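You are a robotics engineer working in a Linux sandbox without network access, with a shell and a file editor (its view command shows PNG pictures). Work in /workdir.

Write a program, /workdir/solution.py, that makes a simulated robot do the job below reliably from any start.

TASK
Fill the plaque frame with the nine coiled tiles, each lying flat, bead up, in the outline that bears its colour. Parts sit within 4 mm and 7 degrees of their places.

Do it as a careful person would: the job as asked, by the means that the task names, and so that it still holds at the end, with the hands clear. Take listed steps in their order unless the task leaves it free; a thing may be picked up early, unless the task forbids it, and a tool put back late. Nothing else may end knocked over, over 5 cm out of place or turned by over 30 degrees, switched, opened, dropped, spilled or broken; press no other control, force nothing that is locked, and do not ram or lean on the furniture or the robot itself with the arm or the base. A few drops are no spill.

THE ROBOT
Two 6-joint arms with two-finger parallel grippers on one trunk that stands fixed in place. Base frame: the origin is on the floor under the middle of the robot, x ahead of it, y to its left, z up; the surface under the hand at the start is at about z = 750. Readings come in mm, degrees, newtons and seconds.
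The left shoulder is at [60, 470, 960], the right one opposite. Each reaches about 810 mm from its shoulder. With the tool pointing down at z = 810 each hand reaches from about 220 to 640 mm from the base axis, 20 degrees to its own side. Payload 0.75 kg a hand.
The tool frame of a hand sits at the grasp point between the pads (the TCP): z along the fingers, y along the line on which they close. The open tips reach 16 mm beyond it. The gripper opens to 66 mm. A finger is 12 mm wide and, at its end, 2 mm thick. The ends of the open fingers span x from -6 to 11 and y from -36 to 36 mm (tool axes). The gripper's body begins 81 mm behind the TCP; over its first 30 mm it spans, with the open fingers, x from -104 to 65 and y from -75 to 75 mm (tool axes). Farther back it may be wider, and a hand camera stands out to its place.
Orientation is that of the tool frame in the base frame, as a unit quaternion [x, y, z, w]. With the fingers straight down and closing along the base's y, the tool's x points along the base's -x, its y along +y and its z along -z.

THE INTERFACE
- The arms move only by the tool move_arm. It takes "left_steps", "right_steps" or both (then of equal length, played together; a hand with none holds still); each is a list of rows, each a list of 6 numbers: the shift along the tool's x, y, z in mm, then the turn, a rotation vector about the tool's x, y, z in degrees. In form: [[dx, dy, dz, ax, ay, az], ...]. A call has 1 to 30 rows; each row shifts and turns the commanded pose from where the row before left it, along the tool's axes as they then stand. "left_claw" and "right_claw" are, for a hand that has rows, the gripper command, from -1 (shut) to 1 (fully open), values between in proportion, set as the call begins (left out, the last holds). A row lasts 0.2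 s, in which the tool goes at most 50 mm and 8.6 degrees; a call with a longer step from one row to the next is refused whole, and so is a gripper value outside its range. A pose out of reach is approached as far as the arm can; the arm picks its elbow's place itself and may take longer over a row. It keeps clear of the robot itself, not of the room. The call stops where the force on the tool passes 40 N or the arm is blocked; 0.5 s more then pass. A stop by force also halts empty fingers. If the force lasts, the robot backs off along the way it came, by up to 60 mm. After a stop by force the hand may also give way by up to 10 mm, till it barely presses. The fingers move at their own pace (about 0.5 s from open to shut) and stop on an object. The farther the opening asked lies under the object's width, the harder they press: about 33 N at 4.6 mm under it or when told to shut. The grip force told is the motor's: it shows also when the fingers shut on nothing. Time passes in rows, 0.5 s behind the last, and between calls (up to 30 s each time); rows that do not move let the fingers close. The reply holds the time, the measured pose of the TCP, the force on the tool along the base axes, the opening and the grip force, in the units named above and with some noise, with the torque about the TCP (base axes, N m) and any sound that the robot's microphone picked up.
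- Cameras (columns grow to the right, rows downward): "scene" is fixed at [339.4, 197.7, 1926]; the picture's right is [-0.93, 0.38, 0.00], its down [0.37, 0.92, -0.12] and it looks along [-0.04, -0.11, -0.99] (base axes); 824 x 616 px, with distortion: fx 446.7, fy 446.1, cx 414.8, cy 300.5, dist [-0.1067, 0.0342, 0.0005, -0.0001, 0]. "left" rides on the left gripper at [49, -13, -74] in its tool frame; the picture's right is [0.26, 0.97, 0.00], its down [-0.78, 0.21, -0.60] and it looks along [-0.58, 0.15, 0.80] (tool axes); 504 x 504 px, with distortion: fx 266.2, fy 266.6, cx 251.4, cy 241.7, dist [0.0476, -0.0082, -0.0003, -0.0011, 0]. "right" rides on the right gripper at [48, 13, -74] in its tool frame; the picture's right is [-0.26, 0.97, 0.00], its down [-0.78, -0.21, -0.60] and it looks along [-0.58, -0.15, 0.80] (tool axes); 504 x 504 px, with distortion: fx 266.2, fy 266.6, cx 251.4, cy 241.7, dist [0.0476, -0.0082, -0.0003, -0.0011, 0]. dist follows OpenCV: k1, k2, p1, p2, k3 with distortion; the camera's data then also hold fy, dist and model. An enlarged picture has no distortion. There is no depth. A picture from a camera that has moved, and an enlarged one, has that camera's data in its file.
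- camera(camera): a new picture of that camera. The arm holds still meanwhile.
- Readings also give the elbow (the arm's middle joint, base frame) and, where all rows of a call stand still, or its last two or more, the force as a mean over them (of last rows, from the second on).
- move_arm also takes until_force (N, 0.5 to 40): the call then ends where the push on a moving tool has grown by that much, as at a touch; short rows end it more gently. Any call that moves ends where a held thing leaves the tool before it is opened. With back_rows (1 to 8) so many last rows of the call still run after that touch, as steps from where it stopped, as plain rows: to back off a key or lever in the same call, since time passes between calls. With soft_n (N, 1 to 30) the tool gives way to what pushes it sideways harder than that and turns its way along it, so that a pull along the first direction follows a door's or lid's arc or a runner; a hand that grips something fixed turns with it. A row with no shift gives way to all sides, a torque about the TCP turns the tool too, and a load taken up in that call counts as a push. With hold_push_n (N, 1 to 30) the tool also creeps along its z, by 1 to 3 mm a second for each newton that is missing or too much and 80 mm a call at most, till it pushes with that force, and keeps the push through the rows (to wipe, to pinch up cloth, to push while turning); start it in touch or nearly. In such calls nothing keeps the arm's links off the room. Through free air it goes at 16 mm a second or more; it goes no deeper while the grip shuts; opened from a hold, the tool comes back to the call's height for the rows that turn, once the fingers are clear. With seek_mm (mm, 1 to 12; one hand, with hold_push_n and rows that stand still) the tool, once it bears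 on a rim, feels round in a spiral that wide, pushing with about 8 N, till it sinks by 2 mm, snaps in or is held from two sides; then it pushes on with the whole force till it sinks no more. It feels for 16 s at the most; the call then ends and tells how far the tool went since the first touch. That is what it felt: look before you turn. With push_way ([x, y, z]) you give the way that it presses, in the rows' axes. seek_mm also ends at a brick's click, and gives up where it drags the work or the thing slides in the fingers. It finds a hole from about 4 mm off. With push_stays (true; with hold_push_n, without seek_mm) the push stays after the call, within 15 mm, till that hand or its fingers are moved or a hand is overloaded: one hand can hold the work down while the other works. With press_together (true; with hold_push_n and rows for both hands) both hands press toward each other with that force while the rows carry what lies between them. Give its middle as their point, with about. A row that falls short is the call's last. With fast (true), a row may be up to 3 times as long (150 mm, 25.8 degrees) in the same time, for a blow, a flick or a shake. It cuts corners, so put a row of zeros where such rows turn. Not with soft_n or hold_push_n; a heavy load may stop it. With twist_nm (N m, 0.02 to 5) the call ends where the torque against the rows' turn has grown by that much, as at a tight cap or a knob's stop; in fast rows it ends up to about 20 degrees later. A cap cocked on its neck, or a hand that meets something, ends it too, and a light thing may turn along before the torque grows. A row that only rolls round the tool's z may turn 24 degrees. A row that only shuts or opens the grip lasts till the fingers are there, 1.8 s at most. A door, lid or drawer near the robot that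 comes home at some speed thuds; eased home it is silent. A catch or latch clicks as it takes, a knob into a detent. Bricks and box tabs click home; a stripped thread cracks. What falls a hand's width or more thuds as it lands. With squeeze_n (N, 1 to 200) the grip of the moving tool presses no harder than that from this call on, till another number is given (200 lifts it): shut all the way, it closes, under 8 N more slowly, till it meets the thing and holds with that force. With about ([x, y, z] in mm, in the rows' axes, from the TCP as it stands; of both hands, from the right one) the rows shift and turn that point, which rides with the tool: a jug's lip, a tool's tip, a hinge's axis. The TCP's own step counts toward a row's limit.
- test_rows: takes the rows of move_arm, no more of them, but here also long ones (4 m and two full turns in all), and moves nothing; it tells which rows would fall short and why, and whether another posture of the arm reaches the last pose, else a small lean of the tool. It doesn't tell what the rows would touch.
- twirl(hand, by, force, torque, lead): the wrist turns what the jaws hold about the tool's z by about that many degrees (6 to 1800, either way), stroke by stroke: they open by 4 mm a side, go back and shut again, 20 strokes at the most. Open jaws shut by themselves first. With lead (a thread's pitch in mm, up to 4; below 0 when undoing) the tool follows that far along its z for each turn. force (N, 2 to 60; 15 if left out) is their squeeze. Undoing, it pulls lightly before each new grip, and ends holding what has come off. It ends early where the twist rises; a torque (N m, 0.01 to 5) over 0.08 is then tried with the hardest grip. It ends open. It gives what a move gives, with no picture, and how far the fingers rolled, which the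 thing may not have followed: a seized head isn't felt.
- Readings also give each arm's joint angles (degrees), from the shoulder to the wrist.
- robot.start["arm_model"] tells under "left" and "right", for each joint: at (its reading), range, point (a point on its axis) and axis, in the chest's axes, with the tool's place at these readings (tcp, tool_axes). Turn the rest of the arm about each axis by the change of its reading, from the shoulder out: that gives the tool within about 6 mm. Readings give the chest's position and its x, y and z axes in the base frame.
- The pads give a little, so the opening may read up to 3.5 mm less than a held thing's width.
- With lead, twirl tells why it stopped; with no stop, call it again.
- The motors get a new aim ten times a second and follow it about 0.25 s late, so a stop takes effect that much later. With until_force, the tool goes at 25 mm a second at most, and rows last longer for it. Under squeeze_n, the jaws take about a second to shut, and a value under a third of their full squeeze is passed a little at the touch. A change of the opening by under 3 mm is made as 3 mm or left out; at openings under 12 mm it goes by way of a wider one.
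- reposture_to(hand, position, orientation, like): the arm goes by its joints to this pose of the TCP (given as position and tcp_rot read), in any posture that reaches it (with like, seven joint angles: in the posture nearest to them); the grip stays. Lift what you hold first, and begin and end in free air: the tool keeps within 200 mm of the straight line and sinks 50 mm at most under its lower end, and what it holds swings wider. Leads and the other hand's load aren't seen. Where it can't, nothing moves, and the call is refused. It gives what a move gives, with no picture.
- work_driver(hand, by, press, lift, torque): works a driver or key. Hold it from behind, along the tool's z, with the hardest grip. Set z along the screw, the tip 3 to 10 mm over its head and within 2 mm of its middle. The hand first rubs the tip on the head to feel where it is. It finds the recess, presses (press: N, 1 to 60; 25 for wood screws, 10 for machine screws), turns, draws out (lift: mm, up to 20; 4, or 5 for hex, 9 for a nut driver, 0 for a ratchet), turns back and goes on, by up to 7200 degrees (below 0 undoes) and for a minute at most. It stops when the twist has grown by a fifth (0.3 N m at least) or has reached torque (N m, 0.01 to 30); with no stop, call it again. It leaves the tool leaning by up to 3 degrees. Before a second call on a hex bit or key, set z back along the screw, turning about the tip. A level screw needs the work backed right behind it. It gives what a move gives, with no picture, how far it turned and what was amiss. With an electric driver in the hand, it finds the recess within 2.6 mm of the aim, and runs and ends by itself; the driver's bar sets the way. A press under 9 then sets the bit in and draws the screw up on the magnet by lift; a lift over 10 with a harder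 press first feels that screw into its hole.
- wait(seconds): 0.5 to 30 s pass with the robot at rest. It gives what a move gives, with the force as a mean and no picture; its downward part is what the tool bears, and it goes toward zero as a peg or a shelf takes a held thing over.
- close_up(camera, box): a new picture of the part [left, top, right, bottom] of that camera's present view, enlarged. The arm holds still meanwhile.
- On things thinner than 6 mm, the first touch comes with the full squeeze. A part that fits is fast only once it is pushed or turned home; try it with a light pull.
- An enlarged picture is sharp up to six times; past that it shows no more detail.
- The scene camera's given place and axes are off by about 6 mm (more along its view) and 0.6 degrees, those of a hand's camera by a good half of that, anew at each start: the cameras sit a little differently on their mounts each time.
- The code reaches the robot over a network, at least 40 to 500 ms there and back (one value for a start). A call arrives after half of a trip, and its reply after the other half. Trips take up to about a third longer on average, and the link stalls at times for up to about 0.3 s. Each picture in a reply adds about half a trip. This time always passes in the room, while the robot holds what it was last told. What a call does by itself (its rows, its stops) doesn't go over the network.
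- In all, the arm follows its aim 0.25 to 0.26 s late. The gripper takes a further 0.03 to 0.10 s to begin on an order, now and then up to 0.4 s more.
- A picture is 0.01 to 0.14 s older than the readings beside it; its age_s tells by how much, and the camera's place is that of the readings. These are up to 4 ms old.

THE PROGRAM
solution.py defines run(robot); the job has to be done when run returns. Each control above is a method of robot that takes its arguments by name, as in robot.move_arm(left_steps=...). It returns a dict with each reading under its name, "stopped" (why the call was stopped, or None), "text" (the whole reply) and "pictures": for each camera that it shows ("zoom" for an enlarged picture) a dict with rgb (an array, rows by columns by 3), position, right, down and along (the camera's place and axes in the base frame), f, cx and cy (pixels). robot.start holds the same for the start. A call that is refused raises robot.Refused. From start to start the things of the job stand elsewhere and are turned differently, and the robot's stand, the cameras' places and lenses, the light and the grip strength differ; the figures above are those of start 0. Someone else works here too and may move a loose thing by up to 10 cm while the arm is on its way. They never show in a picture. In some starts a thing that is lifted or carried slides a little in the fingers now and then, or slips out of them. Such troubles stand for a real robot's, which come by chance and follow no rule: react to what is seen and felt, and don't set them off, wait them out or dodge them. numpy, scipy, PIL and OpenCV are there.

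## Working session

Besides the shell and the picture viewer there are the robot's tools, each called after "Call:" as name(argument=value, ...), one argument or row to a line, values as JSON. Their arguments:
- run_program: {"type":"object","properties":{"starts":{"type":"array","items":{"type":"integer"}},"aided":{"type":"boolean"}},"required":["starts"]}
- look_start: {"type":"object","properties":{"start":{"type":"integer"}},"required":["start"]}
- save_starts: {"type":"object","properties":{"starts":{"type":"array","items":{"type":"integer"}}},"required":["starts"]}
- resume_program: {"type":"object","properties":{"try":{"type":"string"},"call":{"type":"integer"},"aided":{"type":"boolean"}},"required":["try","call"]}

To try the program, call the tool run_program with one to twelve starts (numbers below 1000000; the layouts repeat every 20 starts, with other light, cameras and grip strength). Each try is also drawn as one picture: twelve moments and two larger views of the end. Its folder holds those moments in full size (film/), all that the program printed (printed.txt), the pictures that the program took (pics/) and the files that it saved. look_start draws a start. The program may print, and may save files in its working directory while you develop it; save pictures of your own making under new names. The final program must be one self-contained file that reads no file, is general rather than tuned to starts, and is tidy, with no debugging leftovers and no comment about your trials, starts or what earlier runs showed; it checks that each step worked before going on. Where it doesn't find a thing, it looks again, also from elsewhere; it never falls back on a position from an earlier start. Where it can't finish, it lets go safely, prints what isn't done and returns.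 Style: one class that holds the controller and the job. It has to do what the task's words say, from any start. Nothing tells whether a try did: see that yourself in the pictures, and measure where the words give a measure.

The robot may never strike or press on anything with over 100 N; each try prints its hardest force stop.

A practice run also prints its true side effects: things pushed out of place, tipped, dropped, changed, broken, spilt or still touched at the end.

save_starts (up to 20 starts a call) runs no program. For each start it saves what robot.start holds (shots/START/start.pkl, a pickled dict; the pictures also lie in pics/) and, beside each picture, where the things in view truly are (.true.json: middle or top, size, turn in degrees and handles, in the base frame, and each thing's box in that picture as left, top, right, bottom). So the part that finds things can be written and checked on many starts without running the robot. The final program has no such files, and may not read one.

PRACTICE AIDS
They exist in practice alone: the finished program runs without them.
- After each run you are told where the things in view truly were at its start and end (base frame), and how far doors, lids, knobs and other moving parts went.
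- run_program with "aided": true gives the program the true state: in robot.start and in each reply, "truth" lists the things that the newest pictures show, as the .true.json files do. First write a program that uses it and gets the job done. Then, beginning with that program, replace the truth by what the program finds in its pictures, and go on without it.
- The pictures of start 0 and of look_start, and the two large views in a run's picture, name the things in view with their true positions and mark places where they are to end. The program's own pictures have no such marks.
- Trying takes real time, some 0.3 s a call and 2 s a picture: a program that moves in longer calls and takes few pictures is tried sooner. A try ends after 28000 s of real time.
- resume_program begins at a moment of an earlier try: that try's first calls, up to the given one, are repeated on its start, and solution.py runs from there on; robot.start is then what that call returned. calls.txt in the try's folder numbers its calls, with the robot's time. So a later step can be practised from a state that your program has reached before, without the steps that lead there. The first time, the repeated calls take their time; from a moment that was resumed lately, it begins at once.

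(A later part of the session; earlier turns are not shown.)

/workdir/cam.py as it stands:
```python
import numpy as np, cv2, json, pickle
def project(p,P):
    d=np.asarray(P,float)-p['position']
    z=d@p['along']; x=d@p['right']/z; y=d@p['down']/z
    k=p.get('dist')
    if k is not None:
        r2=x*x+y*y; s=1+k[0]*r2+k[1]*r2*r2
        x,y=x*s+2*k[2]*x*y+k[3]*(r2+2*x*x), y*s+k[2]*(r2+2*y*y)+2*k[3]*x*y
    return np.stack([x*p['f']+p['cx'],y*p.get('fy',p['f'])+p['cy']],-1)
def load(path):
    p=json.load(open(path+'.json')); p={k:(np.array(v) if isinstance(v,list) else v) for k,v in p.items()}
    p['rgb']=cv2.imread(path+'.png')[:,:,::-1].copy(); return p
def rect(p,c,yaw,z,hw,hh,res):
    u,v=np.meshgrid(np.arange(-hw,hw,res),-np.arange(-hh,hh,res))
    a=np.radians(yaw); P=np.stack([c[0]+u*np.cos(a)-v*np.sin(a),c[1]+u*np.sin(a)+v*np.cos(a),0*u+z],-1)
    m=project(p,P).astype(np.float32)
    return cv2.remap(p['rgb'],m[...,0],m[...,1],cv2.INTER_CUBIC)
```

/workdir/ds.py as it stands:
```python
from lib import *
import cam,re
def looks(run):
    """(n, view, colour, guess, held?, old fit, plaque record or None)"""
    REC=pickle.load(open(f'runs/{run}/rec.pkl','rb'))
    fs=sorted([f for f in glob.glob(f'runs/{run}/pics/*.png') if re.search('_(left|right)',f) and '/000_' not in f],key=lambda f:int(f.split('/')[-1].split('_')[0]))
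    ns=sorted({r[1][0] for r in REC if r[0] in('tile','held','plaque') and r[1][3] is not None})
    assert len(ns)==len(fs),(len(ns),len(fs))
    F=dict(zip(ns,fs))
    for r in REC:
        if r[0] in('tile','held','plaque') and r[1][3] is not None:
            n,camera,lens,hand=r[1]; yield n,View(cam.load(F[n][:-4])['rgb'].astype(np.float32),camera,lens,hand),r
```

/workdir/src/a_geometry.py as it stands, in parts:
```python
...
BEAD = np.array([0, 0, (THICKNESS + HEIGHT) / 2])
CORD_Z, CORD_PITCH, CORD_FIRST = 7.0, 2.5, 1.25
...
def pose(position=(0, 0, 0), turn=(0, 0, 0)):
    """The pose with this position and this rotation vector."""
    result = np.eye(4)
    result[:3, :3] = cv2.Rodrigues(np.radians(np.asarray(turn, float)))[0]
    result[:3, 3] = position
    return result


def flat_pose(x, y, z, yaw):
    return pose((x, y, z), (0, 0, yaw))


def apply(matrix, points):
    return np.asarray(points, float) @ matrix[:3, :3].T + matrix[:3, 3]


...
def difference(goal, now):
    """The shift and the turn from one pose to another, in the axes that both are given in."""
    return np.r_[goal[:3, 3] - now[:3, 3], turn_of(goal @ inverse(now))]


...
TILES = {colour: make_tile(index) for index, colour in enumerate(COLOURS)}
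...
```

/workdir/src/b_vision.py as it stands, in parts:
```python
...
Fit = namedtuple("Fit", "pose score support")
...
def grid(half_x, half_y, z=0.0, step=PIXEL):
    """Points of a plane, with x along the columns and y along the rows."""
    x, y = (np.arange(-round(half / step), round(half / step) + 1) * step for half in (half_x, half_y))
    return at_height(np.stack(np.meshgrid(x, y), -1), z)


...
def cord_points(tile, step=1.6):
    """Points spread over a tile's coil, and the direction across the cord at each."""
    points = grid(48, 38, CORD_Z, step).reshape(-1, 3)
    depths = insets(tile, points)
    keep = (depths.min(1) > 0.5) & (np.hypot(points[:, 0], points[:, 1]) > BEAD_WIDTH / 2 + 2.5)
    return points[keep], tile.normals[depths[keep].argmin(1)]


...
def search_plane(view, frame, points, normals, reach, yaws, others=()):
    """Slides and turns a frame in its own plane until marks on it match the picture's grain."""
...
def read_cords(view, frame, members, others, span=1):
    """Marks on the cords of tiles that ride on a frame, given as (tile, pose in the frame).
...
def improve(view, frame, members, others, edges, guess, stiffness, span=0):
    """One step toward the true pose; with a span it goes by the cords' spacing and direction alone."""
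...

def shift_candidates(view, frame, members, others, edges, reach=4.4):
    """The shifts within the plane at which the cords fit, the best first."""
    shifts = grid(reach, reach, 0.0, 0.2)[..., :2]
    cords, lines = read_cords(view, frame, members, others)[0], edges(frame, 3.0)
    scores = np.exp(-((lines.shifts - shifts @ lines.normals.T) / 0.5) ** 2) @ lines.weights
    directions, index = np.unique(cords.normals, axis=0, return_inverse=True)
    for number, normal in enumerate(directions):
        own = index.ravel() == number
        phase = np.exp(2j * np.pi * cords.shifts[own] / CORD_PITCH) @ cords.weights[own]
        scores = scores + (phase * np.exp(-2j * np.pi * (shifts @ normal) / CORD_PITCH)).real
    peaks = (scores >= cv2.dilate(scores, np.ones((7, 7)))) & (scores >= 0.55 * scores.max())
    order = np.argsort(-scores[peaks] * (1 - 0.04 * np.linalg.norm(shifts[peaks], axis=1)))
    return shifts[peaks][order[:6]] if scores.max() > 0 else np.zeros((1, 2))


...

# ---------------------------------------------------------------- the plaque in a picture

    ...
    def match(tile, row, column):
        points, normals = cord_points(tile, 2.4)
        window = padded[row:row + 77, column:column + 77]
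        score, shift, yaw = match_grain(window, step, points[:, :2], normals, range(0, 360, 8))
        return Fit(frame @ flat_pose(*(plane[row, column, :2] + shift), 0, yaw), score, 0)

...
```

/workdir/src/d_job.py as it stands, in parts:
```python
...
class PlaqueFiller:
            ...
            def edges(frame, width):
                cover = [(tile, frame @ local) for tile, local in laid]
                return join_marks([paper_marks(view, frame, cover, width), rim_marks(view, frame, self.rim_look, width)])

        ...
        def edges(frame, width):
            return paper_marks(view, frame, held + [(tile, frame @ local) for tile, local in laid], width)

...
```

View /workdir/v/a.png

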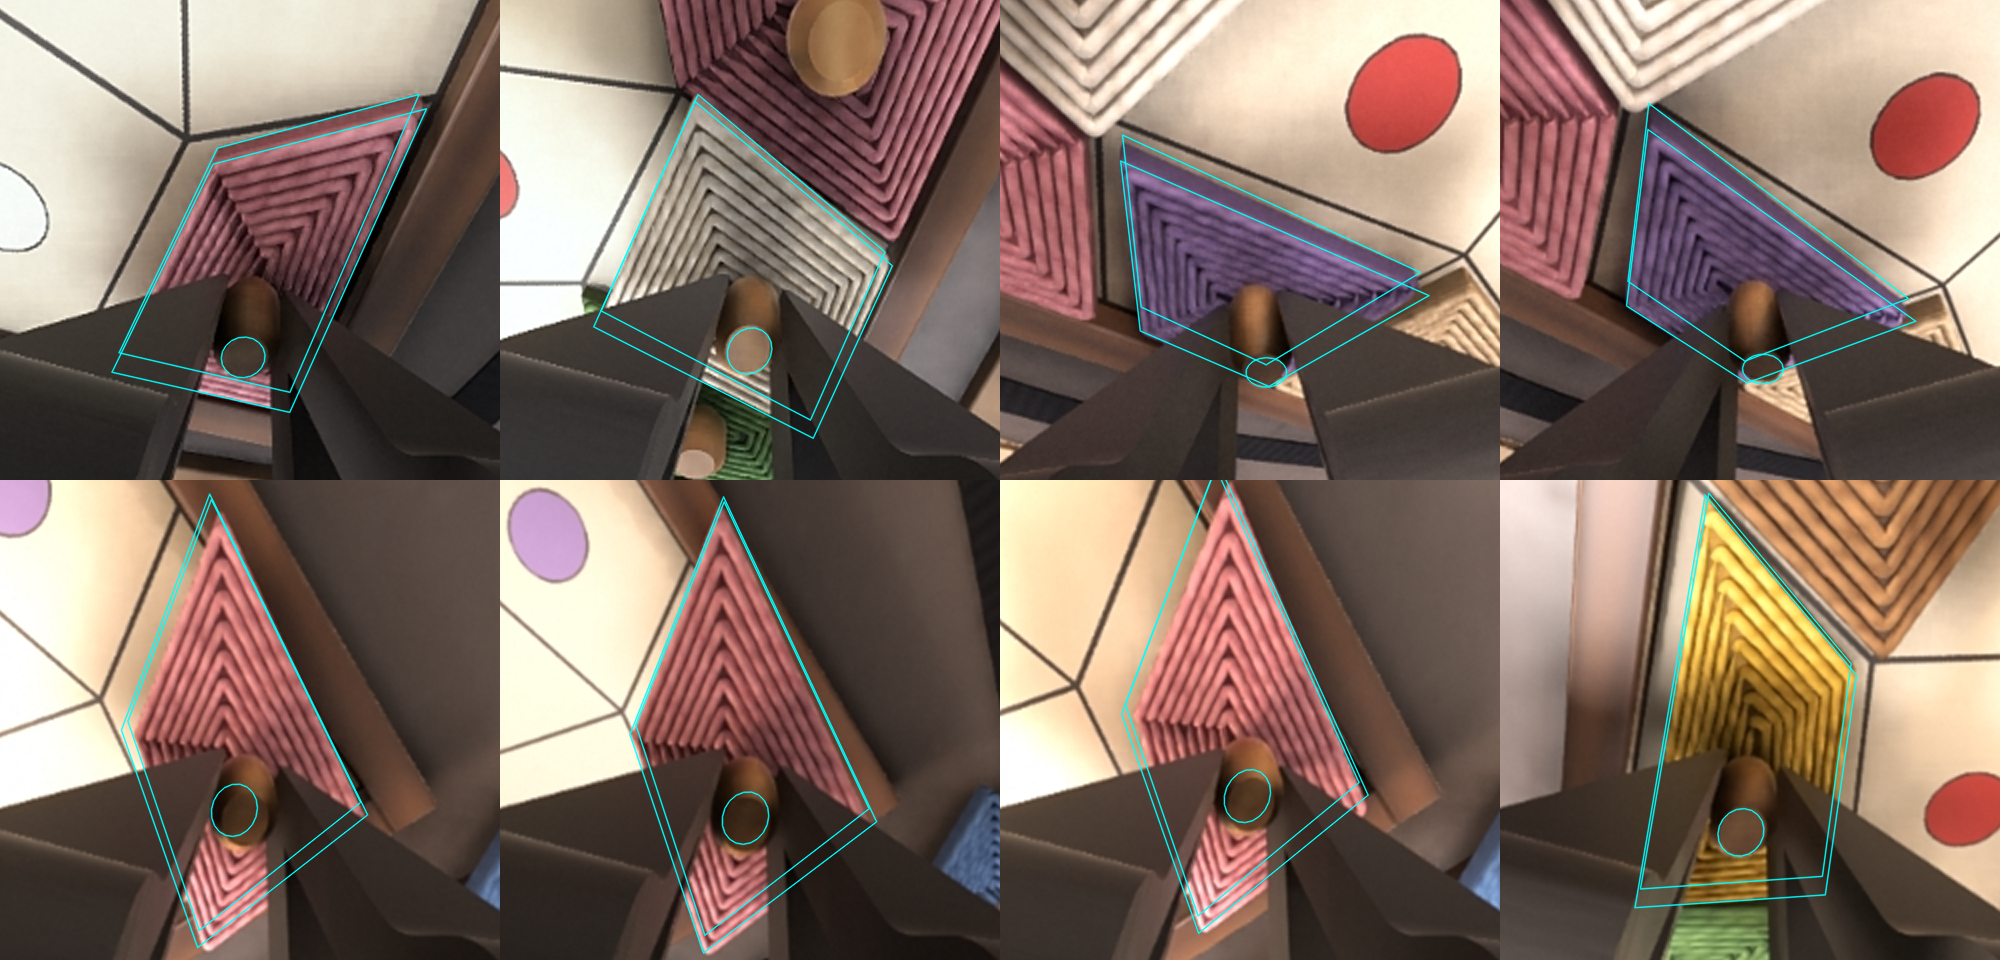

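```bash
cd /workdir && python3 - <<'E'
s=open('src/b_vision.py').read()
a=s.index('def shift_candidates'); b=s.index('# ---------------------------------------------------------------- the plaque in a picture')
s=s[:a]+'''def shift_candidates(view, frame, members, others, edges, reach):
    """The shifts within the plane at which the cords fit, the best first."""
    shifts = grid(*reach, 0.0, 0.2)[..., :2]
    cords, lines = read_cords(view, frame, members, others)[0], edges(frame, 3.0)
    scores = np.exp(-((lines.shifts - shifts @ lines.normals.T) / 0.5) ** 2) @ lines.weights
    directions, index = np.unique(cords.normals, axis=0, return_inverse=True)
    for number, normal in enumerate(directions):
        own = index.ravel() == number
        phase = np.exp(2j * np.pi * cords.shifts[own] / CORD_PITCH) @ cords.weights[own]
        scores = scores + (phase * np.exp(-2j * np.pi * (shifts @ normal) / CORD_PITCH)).real
    peaks = (scores >= cv2.dilate(scores, np.ones((7, 7)))) & (scores >= 0.4 * scores.max())
    order = np.argsort(-scores[peaks] * (1 - 0.04 * np.linalg.norm(shifts[peaks], axis=1)))
    return shifts[peaks][order[:6]] if scores.max() > 0 else np.zeros((1, 2))


def refine(view, frame, members, others=(), edges=no_marks, guess=None, doubt=(20, 20, 20, 15, 15, 15),
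           reach=(4.4, 4.4), spans=(2, 3, 5)):
    """The exact pose of a frame that is placed to within reach; doubt is that of the guessed pose."""
    terms = (members, others, edges, frame if guess is None else guess, np.diag((0.25 / np.array(doubt)) ** 2))
    for span in spans:
        frame = improve(view, frame, *terms, span).pose
    fits = []
    for shift in shift_candidates(view, frame, members, others, edges, reach):
        fit = Fit(frame @ pose((*shift, 0)), 0, 0)
        for _ in range(3):
            fit = improve(view, fit.pose, *terms)
        fits.append(fit)
    best = max(fits, key=lambda fit: (fit.score - 0.4) * (fit.support + 5))
    return improve(view, best.pose, *terms)


def fit_tile(view, tile, guess, reach, turn, others=(), doubt=(20, 20, 20, 15, 15, 15)):
    """Finds a tile within reach and turn of a guessed pose."""
    members = [(tile, np.eye(4))]
    points, normals = cord_points(tile)
    place = search_plane(view, guess, points, normals, reach, np.arange(-turn, turn + 1, 4.0), others)[0]
    for span in (1, 2, 2):
        place = improve(view, place, members, others, no_marks, place, np.diag((0.25 / np.array(doubt)) ** 2), span).pose
    place = search_plane(view, place, points, normals, 5, [0], others)[0]
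    return refine(view, place, members, others, guess=guess, doubt=doubt)


def fit_held(view, tile, guess, tool):
    """Finds a tile whose bead lies midway between the pads, though it may have slid or turned there."""
    across = guess[:3, :3].T @ tool[:3, 1]
    local = inverse(flat_pose(*BEAD, np.degrees(np.arctan2(-across[0], across[1]))))
    frame = guess @ inverse(local)
    frame[:3, 3] -= (inverse(tool) @ frame)[1, 3] * tool[:3, 1]
    fit = refine(view, frame, [(tile, local)], doubt=(1.5, 0.1, 0.5, 2, 3, 10), reach=(5.6, 0.8), spans=(1, 2, 2, 3, 5))
    return fit._replace(pose=fit.pose @ local)


'''+s[b:]
open('src/b_vision.py','w').write(s)
E
cat > t13.py <<'E'
from ds import *
import sys
for run in sys.argv[1:]:
    prev=None; line=''
    for n,v,r in looks(run):
        if r[0]!='tile': continue
        if v.hand[1]>20: prev=None; continue
        sq=np.diag([1,np.clip(v.hand[1]/14,.8,1),1,1]); tool=None
        # camera = inv(D) @ cam0 ; tool = cam0 @ hand0 ; D = tool sq inv(tool)  -> camera@hand0 = tool @ inv(sq)
        tool=v.camera@v.hand[0]@sq
        if prev is None: print(line); prev=inverse(tool)@r[3]; line='%s #%d %s pick%s:'%(run[-7:],n,r[2],apply(prev,BEAD).round(1))
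        f=fit_held(v,TILES[r[2]],tool@prev,tool); L=inverse(tool)@f.pose; d=difference(L,prev)[3:]; prev=L
        line+=' %.2f(%.2f)%s%s'%(f.score,r[6][1],apply(L,BEAD).round(1),'' if np.abs(d).max()<1.5 else d.round())
    print(line)
E
(python3 t13.py 017_start0 > o1.txt & python3 t13.py 017_start10 > o2.txt; wait); cat o1.txt o2.txt | sed 's/  */ /g; s/\[ /[/g' | cut -c1-230
```

```text
_start0 #26 pink pick[1.8 0. 10.9]: 0.81(0.81)[0.5 0. 10.9] 0.81(0.82)[0.4 0. 10.9] 0.80(0.48)[0.4 0. 10.9] 0.82(0.86)[0.5 0. 10.8][-0. -1. 4.]
_start0 #63 pink pick[2. 0. 10.7]: 0.82(0.82)[1. 0. 10.7] 0.82(0.82)[1. -0. 10.7] 0.81(0.82)[1. -0. 10.7]
_start0 #87 green pick[2.4 0. 9.3]: 0.78(0.80)[1.5 0. 9.2][-1. 0. -3.] 0.79(0.80)[1.5 -0. 9. ] 0.78(0.80)[1.5 -0. 9. ] 0.77(0.78)[1.5 -0. 8.9]
_start0 #118 beige pick[4.7 -0. 12.5]: 0.85(0.87)[3.8 0. 12. ][-2. 1. -1.] 0.86(0.87)[3.7 0. 11.9] 0.86(0.87)[3.7 0. 11.8] 0.86(0.87)[3.7 0. 11.7]
_start0 #150 brown pick[2.3 0. 10. ]: 0.71(0.75)[0.7 0. 10. ] 0.74(0.76)[0.7 0. 10.1] 0.75(0.76)[0.7 0. 10.1] 0.76(0.77)[0.7 0. 10.1]
_start0 #185 white pick[4.1 0. 8.9]: 0.82(0.82)[5.3 0. 9.2] 0.81(0.81)[5.4 0. 9.2] 0.82(0.82)[5.3 -0. 9.2]
_start0 #212 green pick[3. 0. 11.1]: 0.73(0.76)[2.2 -0. 11.1] 0.75(0.77)[2.2 -0. 11.1] 0.79(0.80)[2.2 0. 11. ]
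_start0 #237 white pick[2.5 -0. 10. ]: 0.74(0.82)[1.3 0. 10. ] 0.76(0.61)[1.3 0. 10. ] 0.76(0.82)[1.3 0. 10.1]
_start0 #271 white pick[2.5 0. 10.3]: 0.77(0.81)[2. 0. 10.3] 0.78(0.81)[2. 0. 10.4] 0.79(0.82)[2.1 0. 10.4] 0.80(0.82)[2.1 0. 10.5]
_start0 #303 purple pick[1.2 -0. 9.7]: 0.64(0.77)[-0.8 0. 10.3] 0.64(0.76)[-0.9 -0. 10.3] 0.65(0.77)[-1. -0. 10.3] 0.66(0.77)[-1. -0. 10.2] 0.67(0.77)[-1. -0. 10.2] 0.65(0.57)[-0.9 -0. 10.1] 0.72(0.69)[1.1 0. 9.9]
_start0 #357 purple pick[1.3 0. 10.3]: 0.74(0.76)[1.8 0. 10.4] 0.75(0.76)[1.8 0. 10.6] 0.75(0.76)[1.8 0. 10.7] 0.77(0.51)[1.7 0. 10.7] 0.78(0.60)[1.9 -0. 10.4]

start10 #24 pink pick[1.4 0. 11.4]: 0.83(0.70)[0.4 -0. 11.3] 0.82(0.58)[0.4 -0. 11.2] 0.80(0.65)[0.5 0. 11.2]
start10 #56 pink pick[1.7 0. 9.7]: 0.82(0.69)[0.9 -0. 9.6] 0.82(0.59)[0.8 -0. 9.5] 0.81(0.65)[0.9 0. 9.5]
start10 #88 pink pick[1.9 0. 10.7]: 0.83(0.71)[1. -0. 10.5] 0.83(0.70)[1. -0. 10.5] 0.82(0.70)[1. -0. 10.5] 0.83(0.70)[1. 0. 10.5] 0.83(0.58)[1. 0. 10.5] 0.81(0.66)[1.1 0. 10.5]
start10 #137 pink pick[1.6 -0. 10. ]: 0.83(0.64)[0.7 -0. 9.9] 0.82(0.56)[0.6 0. 9.8] 0.80(0.65)[0.7 0. 9.8]
start10 #169 pink pick[2.1 -0. 9.6]: 0.81(0.62)[1. 0. 9.4] 0.80(0.80)[1.1 0. 9.4]
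start10 #200 pink pick[0.3 -0. 11.2]: 0.82(0.71)[-0.7 -0. 11. ] 0.83(0.71)[-0.7 -0. 11. ] 0.82(0.71)[-0.7 -0. 10.9] 0.83(0.60)[-0.7 -0. 10.9] 0.79(0.80)[-0.1 0.1 11. ][-2. 0. 4.]
start10 #242 pink pick[1.6 0. 10. ]: 0.83(0.71)[0.6 0. 9.8] 0.83(0.60)[0.5 0. 9.8] 0.80(0.66)[0.6 0. 9.8]
start10 #274 pink pick[2.2 -0. 10.6]: 0.75(0.79)[3.1 0. 10.7][-2. 1. -1.] 0.78(0.68)[3.1 0. 10.7] 0.79(0.68)[3.4 0. 10.8] 0.79(0.58)[3.4 -0. 10.9] 0.75(0.77)[3.7 0.1 10.9][-3. 0. 3.]
start10 #319 green pick[2.4 0. 10.5]: 0.79(0.79)[1.5 -0. 10.5] 0.80(0.80)[1.5 -0. 10.5] 0.79(0.79)[1.4 0. 10.4]
start10 #345 beige pick[2.5 0. 9.8]: 0.82(0.83)[2.4 0. 9.7][-1. 0. -4.] 0.84(0.84)[2.4 0. 9.7] 0.83(0.83)[2.3 0. 9.7]
start10 #371 brown pick[1.3 0. 10.3]: 0.82(0.82)[1.9 -0. 10.5] 0.81(0.81)[2. -0. 10.5] 0.79(0.79)[2. 0. 10.4]
start10 #399 white pick[2.2 0. 10.1]: 0.62(0.79)[-1.5 -0. 11.7] 0.64(0.80)[1.5 0.1 10.6][1. -2. 1.] 0.68(0.78)[1.4 0. 10.7]
start10 #423 purple pick[2.8 -0. 9.3]: 0.72(0.84)[1.9 0. 9.1][-3. -0. 1.] 0.80(0.83)[1.9 0. 9. ] 0.83(0.84)[1.8 0. 9. ]
start10 #448 yellow pick[2.3 0. 10.6]: 0.81(0.71)[2.2 0. 10.6][-2. -1. 0.]
start10 #470 yellow pick[2.2 0. 9.4]: 0.83(0.83)[0.7 -0. 9.3] 0.81(0.81)[0.7 0. 9.3] 0.80(0.53)[0.6 0. 9.2] 0.84(0.85)[1. 0. 9.2]
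start10 #507 yellow pick[2.5 -0. 10.4]: 0.65(0.81)[1.7 0.1 10.5][-3. 0. -2.] 0.69(0.83)[1.7 0. 10.5] 0.74(0.81)[0.9 0. 10.4]
start10 #531 blue pick[2.8 0. 11. ]: 0.66(0.75)[2.2 0. 11. ][-1. 2. -1.] 0.66(0.75)[2.2 0. 10.9] 0.56(0.68)[2.1 0. 10.8]
start10 #557 red pick[2.1 -0. 10.3]: 0.77(0.78)[1.9 0. 10.3][0. 1. -11.] 0.78(0.80)[1.9 0. 10.3] 0.74(0.79)[2. 0. 10.2][-1. 2. 0.]
start10 #581 purple pick[2.2 -0. 10.5]: 0.77(0.84)[1.7 0. 10.3][-3. 1. -1.] 0.82(0.84)[1.7 0. 10.2] 0.80(0.82)[1.8 0. 10.2]
```

```bash
cd /workdir && sed -i 's/doubt=(1.5, 0.1, 0.5, 2, 3, 10), reach=(5.6, 0.8)/doubt=(3, 1, 2, 8, 8, 15), reach=(5.6, 1.4)/' src/b_vision.py && sed -i "s/line+=' %.2f(%.2f)%s%s'/line+=' %.2f(%.2f)%s%s'/" t13.py && (python3 t13.py 017_start0 > o1.txt & python3 t13.py 017_start10 > o2.txt; wait); cat o1.txt o2.txt | sed 's/  */ /g; s/\[ /[/g' | cut -c8-150; grep tips runs/017_*/debug.txt
```

```text
 #26 pink pick[1.8 0. 10.9]: 0.82(0.81)[0.4 -0.1 10.9][-2. -0. -0.] 0.82(0.82)[0.4 -0.2 11. ] 0.81(0.48)[0.4 -0.1 11.1] 0.86(0.86)[0.4 0.4 11.2
 #63 pink pick[2. 0. 10.7]: 0.83(0.82)[1. -0.1 10.5][-2. -0. -0.] 0.83(0.82)[1. -0.2 10.4] 0.82(0.82)[1. -0.2 10.4]
 #87 green pick[2.4 0. 9.3]: 0.80(0.80)[1.7 -0.2 8.7][-1. 0. -4.] 0.80(0.80)[1.7 -0.2 8.4] 0.80(0.80)[1.8 -0.1 8.2] 0.78(0.78)[1.8 -0. 8. ]
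 #118 beige pick[4.7 -0. 12.5]: 0.87(0.87)[4. 0.2 11.6] 0.86(0.87)[4.1 0.2 11.4] 0.87(0.87)[4.1 0.2 11.3] 0.86(0.87)[4.2 0.2 11.3]
 #150 brown pick[2.3 0. 10. ]: 0.75(0.75)[0.6 0.3 10.3] 0.76(0.76)[0.6 0.1 10.4] 0.76(0.76)[0.6 0. 10.4] 0.77(0.77)[0.7 0. 10.3]
 #185 white pick[4.1 0. 8.9]: 0.83(0.82)[5.3 0. 9.2] 0.82(0.81)[5.6 0. 9.1] 0.82(0.82)[5.6 -0. 9.1]
 #212 green pick[3. 0. 11.1]: 0.77(0.76)[2.3 -0.3 10.8][0. -2. -0.] 0.77(0.77)[2.4 -0.3 10.7] 0.80(0.80)[2.4 -0.1 10.7]
 #237 white pick[2.5 -0. 10. ]: 0.83(0.82)[1.4 0.4 10.4][-0. -3. 0.] 0.82(0.61)[1.4 0.3 10.7] 0.82(0.82)[1.5 0.3 10.8]
 #271 white pick[2.5 0. 10.3]: 0.82(0.81)[2. 0.3 10.6][-1. -2. 0.] 0.82(0.81)[2.2 0.3 10.7] 0.82(0.82)[2.2 0.2 10.7] 0.82(0.82)[2.2 0.2 10.7]
 #303 purple pick[1.2 -0. 9.7]: 0.77(0.77)[0.9 0.6 10.8] 0.76(0.76)[0.7 0.5 11.4] 0.78(0.77)[0.5 0.3 11.6][0. -3. -1.] 0.77(0.77)[0.5 0.3 11.7]
 #357 purple pick[1.3 0. 10.3]: 0.75(0.76)[1.8 0.1 10.5] 0.76(0.76)[1.8 0.1 10.5] 0.76(0.76)[1.8 0.1 10.6] 0.77(0.51)[1.7 0.1 10.7] 0.79(0.60)[

 #24 pink pick[1.4 0. 11.4]: 0.83(0.70)[0.4 -0. 10.9][2. 1. -0.] 0.83(0.58)[0.3 0. 10.7] 0.81(0.65)[0.4 0.1 10.8]
 #56 pink pick[1.7 0. 9.7]: 0.83(0.69)[0.8 0. 9.3] 0.83(0.59)[0.8 0.1 9.2] 0.81(0.65)[0.9 0.1 9.3]
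 #88 pink pick[1.9 0. 10.7]: 0.84(0.71)[1. -0. 10.3][2. 0. -0.] 0.83(0.70)[0.9 0. 10.2] 0.83(0.70)[0.9 0. 10.1] 0.83(0.70)[0.9 0. 10.1] 0.83(0.
 #137 pink pick[1.6 -0. 10. ]: 0.84(0.64)[0.6 0. 9.5] 0.83(0.56)[0.5 0.1 9.4] 0.81(0.65)[0.6 0.1 9.4]
 #169 pink pick[2.1 -0. 9.6]: 0.82(0.62)[0.9 0. 9. ][2. 1. -0.] 0.81(0.80)[1. 0.1 8.9]
 #200 pink pick[0.3 -0. 11.2]: 0.83(0.71)[-0.8 -0. 10.6][1. 1. 2.] 0.83(0.71)[-0.9 -0. 10.4] 0.83(0.71)[-0.9 -0. 10.3] 0.83(0.60)[-0.9 -0. 10.3
 #242 pink pick[1.6 0. 10. ]: 0.84(0.71)[0.5 0. 9.5] 0.83(0.60)[0.4 0.1 9.3] 0.80(0.66)[0.5 0.1 9.4]
 #274 pink pick[2.2 -0. 10.6]: 0.80(0.79)[3.2 0.2 11.3][-3. -1. -1.] 0.80(0.68)[3.2 0.1 11.5] 0.80(0.68)[3.5 0.1 11.7] 0.81(0.58)[3.3 -0.1 11.6
 #319 green pick[2.4 0. 10.5]: 0.79(0.79)[1.6 -0.1 10.3] 0.80(0.80)[1.6 -0.1 10.2] 0.79(0.79)[1.5 -0. 10.1]
 #345 beige pick[2.5 0. 9.8]: 0.84(0.83)[2.6 0.1 9.7][-2. -1. -5.] 0.85(0.84)[2.7 0. 9.6] 0.84(0.83)[2.7 -0. 9.6]
 #371 brown pick[1.3 0. 10.3]: 0.83(0.82)[2.1 -0.1 10.4] 0.82(0.81)[2.2 -0. 10.2] 0.80(0.79)[2.4 0. 10. ]
 #399 white pick[2.2 0. 10.1]: 0.79(0.79)[1.8 0.7 10.2][2. -1. -0.] 0.80(0.80)[1.8 0.7 10.3] 0.78(0.78)[1.6 0.5 10.5]
 #423 purple pick[2.8 -0. 9.3]: 0.84(0.84)[2. 0.5 8.7][-3. -0. -0.] 0.83(0.83)[2.1 0.3 8.5] 0.84(0.84)[2.1 0.2 8.4]
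 #448 yellow pick[2.3 0. 10.6]: 0.84(0.71)[2.3 0.3 10.9][-1. -2. -0.]
 #470 yellow pick[2.2 0. 9.4]: 0.83(0.83)[0.7 -0.1 9. ] 0.81(0.81)[0.8 -0. 8.9] 0.81(0.53)[0.8 0.2 8.9] 0.84(0.85)[1.2 0.2 9. ]
 #507 yellow pick[2.5 -0. 10.4]: 0.80(0.81)[1.8 0.8 9.8] 0.82(0.83)[1.9 0.8 9.4] 0.81(0.81)[1.4 0.5 9.3][-1. -3. 0.]
 #531 blue pick[2.8 0. 11. ]: 0.76(0.75)[2.6 0.4 10.1][3. 2. 0.] 0.77(0.75)[2.8 0.2 9.4] 0.69(0.68)[2.9 0.2 8.9]
 #557 red pick[2.1 -0. 10.3]: 0.79(0.78)[1.7 0.3 10.6][1. 3. -11.] 0.80(0.80)[1.7 0.2 10.7] 0.84(0.79)[1.7 0.4 10.6][-0. 5. 0.]
 #581 purple pick[2.2 -0. 10.5]: 0.84(0.84)[1.8 0.4 10.3][-2. 1. -1.] 0.84(0.84)[1.6 0.3 10.3] 0.81(0.82)[1.7 0.2 10.4]
runs/017_start0/debug.txt:  tips (array([-1.24, -1.3 ,  2.32]), np.float64(0.6132054653123858))
runs/017_start0/debug.txt:  tips (array([-5.31,  0.94,  7.73]), np.float64(0.8375907408521522))
runs/017_start10/debug.txt:  tips (array([ 0.47, -3.17,  0.94]), np.float64(0.6166949150910896))
runs/017_start10/debug.txt:  tips (array([ 2.54,  2.3 , -1.79]), np.float64(0.7173849571529626))
```

```bash
cd /workdir && sed -n '/PLAN blue/,$p' runs/017_start10/debug.txt | grep -vE "steer (30|17|22)|held bead|grip|fit_tile (green|beige|brown|white|yellow)" | sed 's/  */ /g; s/\[ /[/g' | cut -c1-215 | head -90
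```

```text
#520 PLAN blue left take [429. 27. 785. -1. -13. 38.] put [332. 249. 785. -14. -17. -1.] 
 true [433.0, 27.0, 768.0] -63.0 11 [748.0, 789.0]
 #522 fit_tile blue score 0.73 sup 116 [428.72 27.41 755.8 -0.22 10.03 -61.61] moved [2.01 -0.67 -2.48 -3.72 1.58 0.38]
 learn left miss [-2.01 0.67 2.48 3.72 -1.58 -0.38] -> [-1.6 0.47 2.31 3.67 -1.6 -0.37] E [0.1 -0.4 0.4 -0.6 -0.1 -0.4 -2.7 -3.4 -3. -0.1 -0.1 0. ]
 true [433.0, 27.0, 768.0] -63.0 11 [748.0, 789.0]
 #525 fit_tile blue score 0.65 sup 115 [428.58 27.56 755.86 -0.13 9.69 -61.59] moved [0.27 -0.05 -0.1 0.04 -0.36 0.03]
 steer 8 [-1.38 -0.61 -1.15 0.42 0.39 0.04]
 steer 0 [0.28 -0.34 0.85 0.05 0.2 0.11]
 seat blue [-0.49 1.11 -0.01] room 0.76
 true [345.0, 254.0, 819.0] -90.0 3 [804.0, 834.0]
 #531 fit_tile blue score 0.75 sup 61 [344.18 254. 804.95 -0.19 1.51 -90.51] moved [0.45 0.03 0.17 -0.63 1.08 -0.76]
 search_plaque 0.17 [2.39 1.21 0. 0. 0. -0. ]
 #531 plaque score 0.78 sup 172 [333.47 187.39 758.27 -0.38 0.74 -89.91] moved [0.33 1.37 0.27 -0.38 0.74 -0.18]
 learn left miss [-0.33 -1.37 -0.27 0.38 -0.74 0.18] -> [-0.4 -0.94 -0.2 0.33 -0.56 0.25] E [0.1 -0.4 0.3 -0.7 -0.1 -0.5 -3.3 -3.8 -3.3 -0.2 -0.1 0. ]
 steer 11 [0.49 1.26 0.08 -0.24 0.08 -0.16]
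 true [340.0, 252.0, 791.0] -90.0 2 [777.0, 805.0]
 #534 fit_tile blue score 0.75 sup 61 [338.23 251.25 776.87 -1.01 1.31 -90.17] moved [-0.24 0.01 0.14 -0.31 0.65 -0.17]
 #534 plaque score 0.81 sup 141 [333.26 186.18 757.24 -0.17 0.7 -89.85] moved [-0.27 -0.77 -0.96 0.15 0.14 0.13]
 steer 6 [-0.58 -0.07 0.35 -0.74 0.6 -0.36]
 steer 1.5 [0.17 0.36 -0.92 -0.75 0.61 -0.37]
 touch [1.15 -1.52 -0.15 -1.13 0.27 -0.4 ] [-0.2, 1.4, 5.5]
 true [337.0, 247.0, 771.0] -89.0 1 [758.0, 784.0]
 #539 fit_tile blue score 0.68 sup 61 [336.24 246.42 756.99 -1.67 1.74 -90.06] moved [-0.15 0.01 0.12 -0.35 0.76 0.08]
 #539 plaque score 0.76 sup 122 [333.41 186.2 757.29 -0.27 0.6 -89.73] moved [0.14 0.02 0.04 -0.1 -0.09 0.12]
 DOWN blue [1.28 2.87 -0.34] z [-0.5 1.5 0.3 -1.3] room -1.31
 search_plaque 0.88 [0. 0. 0. 0. 0. -0.]
 #543 plaque score 0.89 sup 128 [333.19 186. 758.06 0. 0.06 -89.73] moved [0.05 -0.02 0.06 0. 0.06 -0.01]
 #543 fit_tile purple score 0.86 sup 131 [376.77 183.44 757.99 0. -0. -88.55] moved [-0.01 0. -0.01 0. -0. 0.01]
 #543 fit_tile blue score 0.85 sup 128 [334.75 246.72 757.99 0. -0. -89.44] moved [-1.28 0.51 -0.01 0. -0. 0.64]
#543 LAID {'green': [1.0, 1.4, 0.1], 'beige': [1.9, 0.8, -0.0], 'brown': [-0.4, 0.5, 0.0], 'white': [0.6, 0.9, 0.6], 'purple': [3.0, -0.3, 1.2], 'yellow': [1.6, 0.9, 0.7], 'blue': [0.8, 1.6, 0.3]}
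#544 PLAN red left take [257. 635. 784. 1. 0. -128.] put [333. 186. 785. -0. 0. -134.] 
 true [284.0, 638.0, 770.0] 3.0 0 [758.0, 783.0]
 #546 fit_tile red score 0.81 sup 121 [279.27 636. 758.13 0.13 -0.79 2.74] moved [21.9 -2.03 0.55 -0.5 -0.91 0.94]
 learn left miss [-21.9 2.03 -0.55 0.5 0.91 -0.94] -> [-21.9 2.03 -0.55 0.5 0.91 -0.94] E [0.1 -0.4 0.3 -0.7 -0.1 -0.5 -3.3 -3.8 -3.3 -0.2 -0.1 0. ]
 true [284.0, 638.0, 770.0] 3.0 0 [758.0, 783.0]
 #548 fit_tile red score 0.83 sup 134 [279.5 636.12 758.49 0.25 -0.66 2.74] moved [0.24 0.12 0.36 0.12 0.13 0.01]
 learn left miss [-22.13 1.91 -0.91 0.38 0.78 -0.95] -> [-22.13 1.91 -0.91 0.38 0.78 -0.95] E [0.1 -0.4 0.3 -0.7 -0.1 -0.5 -3.3 -3.8 -3.3 -0.2 -0.1 0. ]
 true [284.0, 638.0, 770.0] 3.0 0 [758.0, 783.0]
 #551 fit_tile red score 0.82 sup 116 [279.83 636.04 758.48 0.25 -0.39 2.57] moved [0.33 -0.08 -0.01 0.01 0.27 -0.17]
 steer 8 [-1.29 -0.26 0.33 -0.22 -0.22 -0.29]
 steer 0 [-0.48 0.22 -0.02 -0.16 -0.16 -0.3 ]
 seat red [0.73 -0.15 0.68] room 0.04
 true [346.0, 193.0, 815.0] -79.0 1 [802.0, 828.0]
 #557 fit_tile red score 0.78 sup 61 [344.16 189.97 803.08 1.27 -0.48 -78.28] moved [0. -0.08 -0.33 0.84 -0.98 10.89]
 search_plaque 0.27 [0.01 -1.2 0. 0. 0. 0. ]
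 #557 plaque score 0.75 sup 375 [332.49 185.11 758. -0.04 0.1 -89.86] moved [-0.7 -0.88 -0. -0.04 0.1 -0.13]
 learn left miss [0.7 0.88 0. 0.04 -0.1 0.13] -> [0.41 0.56 0. 0. -0.05 0.11] E [0.1 -0.4 0.3 -0.7 -0.1 -0.4 -3.3 -3.7 -3.4 -0.1 -0.1 0. ]
 steer 11 [-0.2 -0.07 0.73 0.24 0.02 -0.03]
 true [339.0, 188.0, 789.0] -90.0 1 [775.0, 803.0]
 #560 fit_tile red score 0.80 sup 62 [337.42 184.68 776.71 0.44 -0.55 -89.23] moved [0.16 -0.1 -0.19 0.3 -0.61 -0.11]
 #560 plaque score 0.73 sup 316 [332.86 185.36 758.16 0.1 -0. -89.86] moved [0.09 -0.08 0.16 0.11 -0.05 -0.01]
 steer 6 [0.4 0.82 0.68 0.32 -0.52 -0.15]
 steer 1.5 [-0.17 0.49 -0.2 0.42 -0.52 -0.15]
 touch [-0.32 -0.89 3.03 0.05 -0.72 -0.4 ] [-1.4, 1.6, 8.5]
 true [336.0, 186.0, 774.0] -90.0 5 [757.0, 790.0]
 #565 fit_tile red score 0.79 sup 64 [335.29 182.15 761.18 0.45 -2.45 -90.44] moved [0.64 -0.71 -0.26 0.27 -1.75 -0.99]
 #565 plaque score 0.54 sup 251 [333.56 187.34 758.02 0.55 -0.24 -89.91] moved [0.7 1.99 -0.14 0.44 -0.24 -0.06]
 DOWN red [5.53 -0.24 -0.51] z [2. 2.6 4.3 3.7] room -4.54
 search_plaque 0.87 [0. 0. 0. 0. 0. 0.]
 #569 plaque score 0.89 sup 128 [333.23 185.96 758.06 0. 0.07 -89.73] moved [0.05 -0.04 0.06 0. 0.07 0. ]
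 #569 fit_tile purple score 0.86 sup 131 [377.61 182.14 757.99 0. -0.01 -88.78] moved [0.79 -1.26 -0.01 0. -0.01 -0.23]
 #569 fit_tile blue score 0.85 sup 128 [334.79 246.68 757.99 0. -0. -89.45] moved [-0. -0.01 -0.01 0. -0. -0.01]
 #569 fit_tile red score 0.86 sup 144 [335.74 184.05 758. -0. 0. -89.87] moved [0.74 3.24 0. -0. 0. 0.38]
#569 LAID {'green': [1.0, 1.4, 0.2], 'beige': [1.9, 0.8, -0.0], 'brown': [-0.4, 0.5, 0.1], 'white': [1.0, 0.4, 0.1], 'purple': [4.3, 0.5, 0.9], 'yellow': [2.1, 0.1, 0.9], 'blue': [0.8, 1.6, 0.3], 'red': [2.3, 0.5, -
#570 PLAN purple left take [375. 179. 784. 6. -5. -86.] put [375. 184. 784. 6. -5. -87.] 
 true [379.0, 184.0, 770.0] -89.0 0 [758.0, 783.0]
 #572 fit_tile purple score 0.84 sup 117 [378.5 181.35 757.54 -0.44 -1.59 -88.67] moved [0.89 -0.78 -0.45 -0.44 -1.58 0.11]
 learn left miss [-0.89 0.78 0.45 0.44 1.58 -0.11] -> [-0.69 0.6 0.48 0.42 1.55 -0.11] E [0.1 -0.4 0.3 -0.7 -0.1 -0.5 -3.4 -3.6 -3.4 -0.1 -0.1 0. ]
 true [379.0, 184.0, 770.0] -89.0 0 [758.0, 783.0]
 #575 fit_tile purple score 0.83 sup 105 [378.01 181.28 757.59 -0.29 -0.39 -88.82] moved [-0.29 -0.26 0.08 0.12 1.17 -0.14]
 steer 8 [-0.7 0.5 0.25 0.05 -0.97 -0.16]
 steer 0 [-0.15 0.17 0.17 0.04 -0.96 -0.17]
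 seat purple [1.08 0.13 -0.01] room 0.48
 true [387.0, 193.0, 817.0] -90.0 1 [804.0, 830.0]
 #581 fit_tile purple score 0.84 sup 54 [386.5 189.35 804.09 0.39 0.26 -89.23] moved [0.51 -0.75 -0.06 0.17 -0.22 0.36]
 search_plaque 0.19 [2.4 0.01 0. 0. 0. 2. ]
 #581 plaque score 0.86 sup 230 [333.74 185.51 757.91 -0.21 0.66 -89.73] moved [0.51 -0.45 -0.09 -0.21 0.66 0.01]
 learn left miss [-0.51 0.45 0.09 0.21 -0.66 -0.01] -> [-0.6 0.25 0.04 0.15 -0.5 0.02] E [0.1 -0.5 0.3 -0.9 -0.1 -0.4 -3.8 -3.6 -3.6 -0.2 -0.1 0. ]
 steer 11 [-0.54 -0.58 -0.37 0.17 -0.07 -0.16]
 true [381.0, 189.0, 789.0] -91.0 1 [776.0, 802.0]
 #584 fit_tile purple score 0.84 sup 54 [380.39 185.33 775.71 -0.05 0.28 -89.66] moved [0.03 0.01 -0.09 0.08 -0.17 0.12]
 #584 plaque score 0.86 sup 151 [333.65 185.69 757.94 -0.15 0.53 -89.8 ] moved [-0.18 -0.03 -0.01 0. 0.03 -0.05]
 steer 6 [-0.65 0.17 0.16 0.08 -0.21 0.09]
 steer 1.5 [-0.68 0.11 0.17 0.18 -0.16 0.09]
 touch [0.55 -1.01 -0.09 -0.05 -0.51 0.19] [0.7, -0.4, 7.1]
 true [380.0, 187.0, 771.0] -90.0 0 [758.0, 783.0]
 #589 fit_tile purple score 0.82 sup 54 [379.26 183.33 757.42 -0.16 -0.05 -88.93] moved [0.05 0.11 -0.05 0.03 -0.11 0.65]
 #589 plaque score 0.85 sup 118 [333.63 185.58 757.94 -0.09 0.59 -89.84] moved [-0.02 -0.11 -0.01 0.06 0.06 -0.04]
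 DOWN purple [2.64 1.73 0.91] z [-0.4 -0.1 0.2 0.2] room -0.83
 search_plaque 0.88 [0. 0. 0. 0. 0. -0.]
```

```bash
cd /workdir && cat > t14.py <<'E'
import re,sys,numpy as np
np.set_printoptions(precision=1,suppress=True,linewidth=200)
num=lambda s:np.array([float(x) for x in re.findall(r'-?\d+\.?\d*',s)])
for run in sys.argv[1:]:
    last=None
    for l in open(f'runs/{run}/debug.txt'):
        if 'PLAN' in l:
            w=l.split(); c,arm=w[2],w[3]; put=num(l.split('put')[1]); d=put[:2]-(60,470 if arm=='left' else -470); R=np.linalg.norm(d); d/=R; M=np.array([[d[0],d[1],0],[-d[1],d[0],0],[0,0,1]]); seq=[]
        if re.match(r' +steer (11|6|1.5) ',l): seq.append(M@num(l.split('[')[1])[:3])
        if l.strip().startswith('touch') and len(seq)>=3:
            t=M@num(l.split('[')[1])[:3]; print(c,arm,round(R),*seq[-3:],'touch',t,'drift',t-seq[-1]); seq=[]
E
python3 t14.py 017_start0 017_start10 | sed 's/  */ /g; s/\[ /[/g'
```

```text
pink left 566 [-0.6 -1. 0.7] [-0.1 0.2 0.4] [0.1 1.3 0.9] touch [-0. 1.2 -0.2] drift [-0.1 -0. -1.1]
pink left 566 [-1. -0.3 1.1] [0.1 -1.3 -0.4] [-0.8 -0.4 0.4] touch [0.6 0.1 -0.1] drift [1.4 0.4 -0.5]
green left 512 [-0.9 0.5 -0.5] [0.1 -0.2 0.4] [0.8 -0.2 0.6] touch [0.4 -0.6 2.3] drift [-0.4 -0.4 1.7]
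beige left 475 [1. -0.1 0.2] [-1.1 0.7 0.1] [-0.1 0.4 -0.5] touch [0.3 0.1 -0.3] drift [0.5 -0.4 0.2]
brown left 408 [-0.5 -0.6 0. ] [-0.3 -0.1 -0.1] [0.6 -0.4 -0.6] touch [-0.7 -0.4 -0.1] drift [-1.2 0.1 0.6]
white right 558 [-2.6 -0.4 -3.1] [0. 0.7 -0.1] [0.9 -0.1 1.9] touch [2.3 -1.5 -0.6] drift [1.5 -1.4 -2.6]
green left 511 [-0.1 0.9 0.8] [-0.5 -1.1 0.7] [0.1 0.1 -1.2] touch [1.2 0.3 1.6] drift [1.1 0.3 2.8]
white left 532 [1. -0.6 0.1] [-1.7 -0.1 -1. ] [-1.2 0.4 0.6] touch [-0.9 0.2 -0.6] drift [0.2 -0.3 -1.2]
purple right 635 [-2. 2. 3.4] [1.2 0.9 7.5] [0.7 0.6 1.7] touch [1.6 0.8 5.1] drift [0.9 0.1 3.4]
purple right 635 [-0.7 0.6 2.8] [-1.4 0.6 0.1] [-0.8 1. 2.1] touch [1.1 1. 0.5] drift [1.9 0.1 -1.7]
purple right 635 [-0.7 -1.5 -1.1] [-0.4 -0.3 -0.7] [0.7 0.9 3.6] touch [-0.5 1.9 0.4] drift [-1.2 1. -3.3]
pink left 471 [0.1 0.3 -0.9] [-1. -0.5 0.7] [-0.8 0.3 0.2] touch [0.8 0.8 8. ] drift [1.7 0.5 7.8]
pink left 471 [-1.8 -0.1 -0.9] [-2.2 0.7 -0.6] [-0.9 0.8 -0.2] touch [1.5 3.4 -0. ] drift [2.4 2.5 0.2]
pink left 471 [-0. -0.7 0.7] [-0.9 -0.8 0.1] [-0.8 0.2 0.3] touch [1. 0.7 8.2] drift [1.7 0.6 7.9]
pink left 471 [-0.4 -0.1 -0.6] [-1.3 0.7 0.4] [-1.1 0.7 0.6] touch [1.3 1. 9.1] drift [2.4 0.3 8.5]
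green left 415 [0.1 0.9 0.1] [-0.1 -0.9 0. ] [-0.7 -0.1 0. ] touch [0.8 0.5 0.9] drift [1.5 0.7 0.9]
beige left 386 [-0.3 0.9 0.5] [-1.1 0.7 -0.2] [-0.7 -0.3 -0.3] touch [1.1 -0.4 1. ] drift [1.8 -0.1 1.3]
brown left 320 [0.4 -0.1 -0.2] [-0.9 0. -0.5] [-0.7 -0.1 -0.1] touch [0.3 -0. 0.2] drift [1. 0. 0.3]
white right 652 [-0.6 -0.5 -0.1] [3.1 1.3 4.3] [-0.5 0.8 -1.9] touch [0.6 0.7 1.3] drift [1.1 -0.1 3.2]
purple left 424 [0.4 0.3 -0.1] [0.6 1.7 0.2] [-0.3 -0.5 0.4] touch [0. -0.4 -0.9] drift [0.3 0.1 -1.3]
yellow left 365 [-0.3 0.2 -0.2] [-0.9 -0.6 0.3] [-0.6 -0.4 -0.5] touch [0.3 -0.2 -0.3] drift [0.9 0.1 0.2]
yellow left 365 [-0.5 -0. -0.6] [-1.2 0.7 0.8] [-0.4 -0.9 0. ] touch [0.3 1.3 2.2] drift [0.6 2.2 2.2]
blue left 350 [-0.4 1.3 0.1] [-0.4 -0.4 0.3] [-0.1 0.4 -0.9] touch [1.9 -0.5 -0.1] drift [1.9 -0.8 0.8]
red left 394 [-0.1 -0.2 0.7] [-0.3 0.9 0.7] [-0.5 0.2 -0.2] touch [0.4 -0.8 3. ] drift [0.9 -1.1 3.2]
purple left 425 [-0. -0.8 -0.4] [-0.6 -0.3 0.2] [-0.6 -0.4 0.2] touch [1.1 -0.4 -0.1] drift [1.7 -0. -0.3]
```

```bash
cd /workdir && cat > t15.py <<'E'
from lib import *
import sys
REC=pickle.load(open(f'runs/{sys.argv[1]}/rec.pkl','rb'))
S=[r for r in REC if r[0]=='steer']; k=0
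for i,r in enumerate(S):
    if r[2]==22 and i+3<len(S) and S[i+3][2]==1.5:
        k+=1
        if k not in eval(sys.argv[2]): continue
        print('---',r[1])
        for j in range(4):
            s=S[i+j]; print(s[2],'t %.1f'%(s[5]-S[i+j-1][5]),'lag',(s[3]-s[4]),'dcmd',(s[3]-S[i+j-1][3]) if j else '')
E
python3 t15.py 017_start10 "(8,9,10,11,12,14,17,19)" | sed 's/  */ /g; s/\[ /[/g'
```

```text
--- left
22 t 9.9 lag [0.22 -0.13 0.23 -0.38 -0.43 0.5 ] dcmd 
11 t 1.1 lag [0.21 -0.15 0.2 -0.38 -0.28 0.49] dcmd [0.39 1.63 0.53 -0.19 -2.11 0.73]
6 t 2.4 lag [0.28 -0.21 0.2 -0.39 -0.32 0.58] dcmd [0.3 0.6 0.42 -0.08 -0.98 0.46]
1.5 t 1.1 lag [0.27 -0.15 0.05 -0.39 -0.22 0.55] dcmd [0.19 0.67 -0.02 -0.05 -0.63 0.29]
--- right
22 t 10.3 lag [-0.19 -0.37 -1.13 0.3 -0.29 -0.17] dcmd 
11 t 1.0 lag [-0.06 -0.28 -1.3 -0.03 -0.24 0.02] dcmd [-0.35 1.44 -1.23 0.17 -0.28 -0.39]
6 t 2.3 lag [-0.08 -0.4 -0.58 -0.17 -0.09 0.16] dcmd [-0. 0.16 0.56 -0.14 -0.7 0.21]
1.5 t 1.1 lag [-0.14 -0.7 -0.29 -0.32 -0.32 0.32] dcmd [-0.22 -0.25 2.26 -0.3 -2.01 0.32]
--- left
22 t 9.9 lag [0.2 -0.13 0.11 -0.08 -0.82 0.12] dcmd 
11 t 1.3 lag [0.19 -0.07 -0.02 0.03 -0.51 0.22] dcmd [0.44 1.25 0.53 0.04 -1.79 0.37]
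6 t 2.4 lag [0.24 -0.21 0.2 0.04 -0.59 0.26] dcmd [0.07 0.42 0.43 0.02 -0.84 0.03]
1.5 t 1.1 lag [0.18 -0.12 0.12 0.03 -0.6 0.2 ] dcmd [0.37 0.41 0.41 0.02 -0.83 0.34]
--- left
22 t 11.3 lag [-0.03 0.04 0.14 0.41 -0.69 -0.17] dcmd 
11 t 1.1 lag [0.01 0.05 0.05 0.42 -0.61 -0.15] dcmd [0.32 1.54 0.33 0.05 -1.88 0.24]
6 t 2.8 lag [0.05 0.15 -0.04 0.28 -0.51 -0.01] dcmd [0.24 0.74 0.4 0.03 -1.15 0.2 ]
1.5 t 1.1 lag [-0.07 0.08 -0.08 0.43 -0.52 -0.24] dcmd [0.09 0.75 0.01 0.02 -0.76 0.05]
--- left
22 t 11.1 lag [0.24 -0.21 0.14 -0.24 -0.38 0.18] dcmd 
11 t 1.1 lag [0.25 -0.22 -0.01 -0.25 -0.22 0.56] dcmd [0.46 1.52 0.49 0. -2.01 0.46]
6 t 2.6 lag [0.35 -0.17 0.05 -0.25 -0.34 0.67] dcmd [0.18 0.45 0.44 0. -0.9 0.18]
1.5 t 1.1 lag [0.22 -0.11 -0.04 -0.26 -0.29 0.55] dcmd [0.29 0.85 -0.04 0. -0.81 0.29]
--- left
22 t 12.1 lag [-0.03 -0.18 -0.1 0.27 -0.21 -0.54] dcmd 
11 t 1.1 lag [-0.1 -0.12 -0.03 0.4 -0.42 -0.26] dcmd [0.47 1.41 0.29 0.07 -1.71 0.37]
6 t 3.8 lag [-0.05 -0.2 0.07 0.28 -0.37 -0.13] dcmd [0.03 0.37 0.51 0.04 -0.88 -0.03]
1.5 t 1.1 lag [-0.06 -0.2 0.02 0.41 -0.39 -0.23] dcmd [0.29 0.65 0.18 0.04 -0.84 0.23]
```

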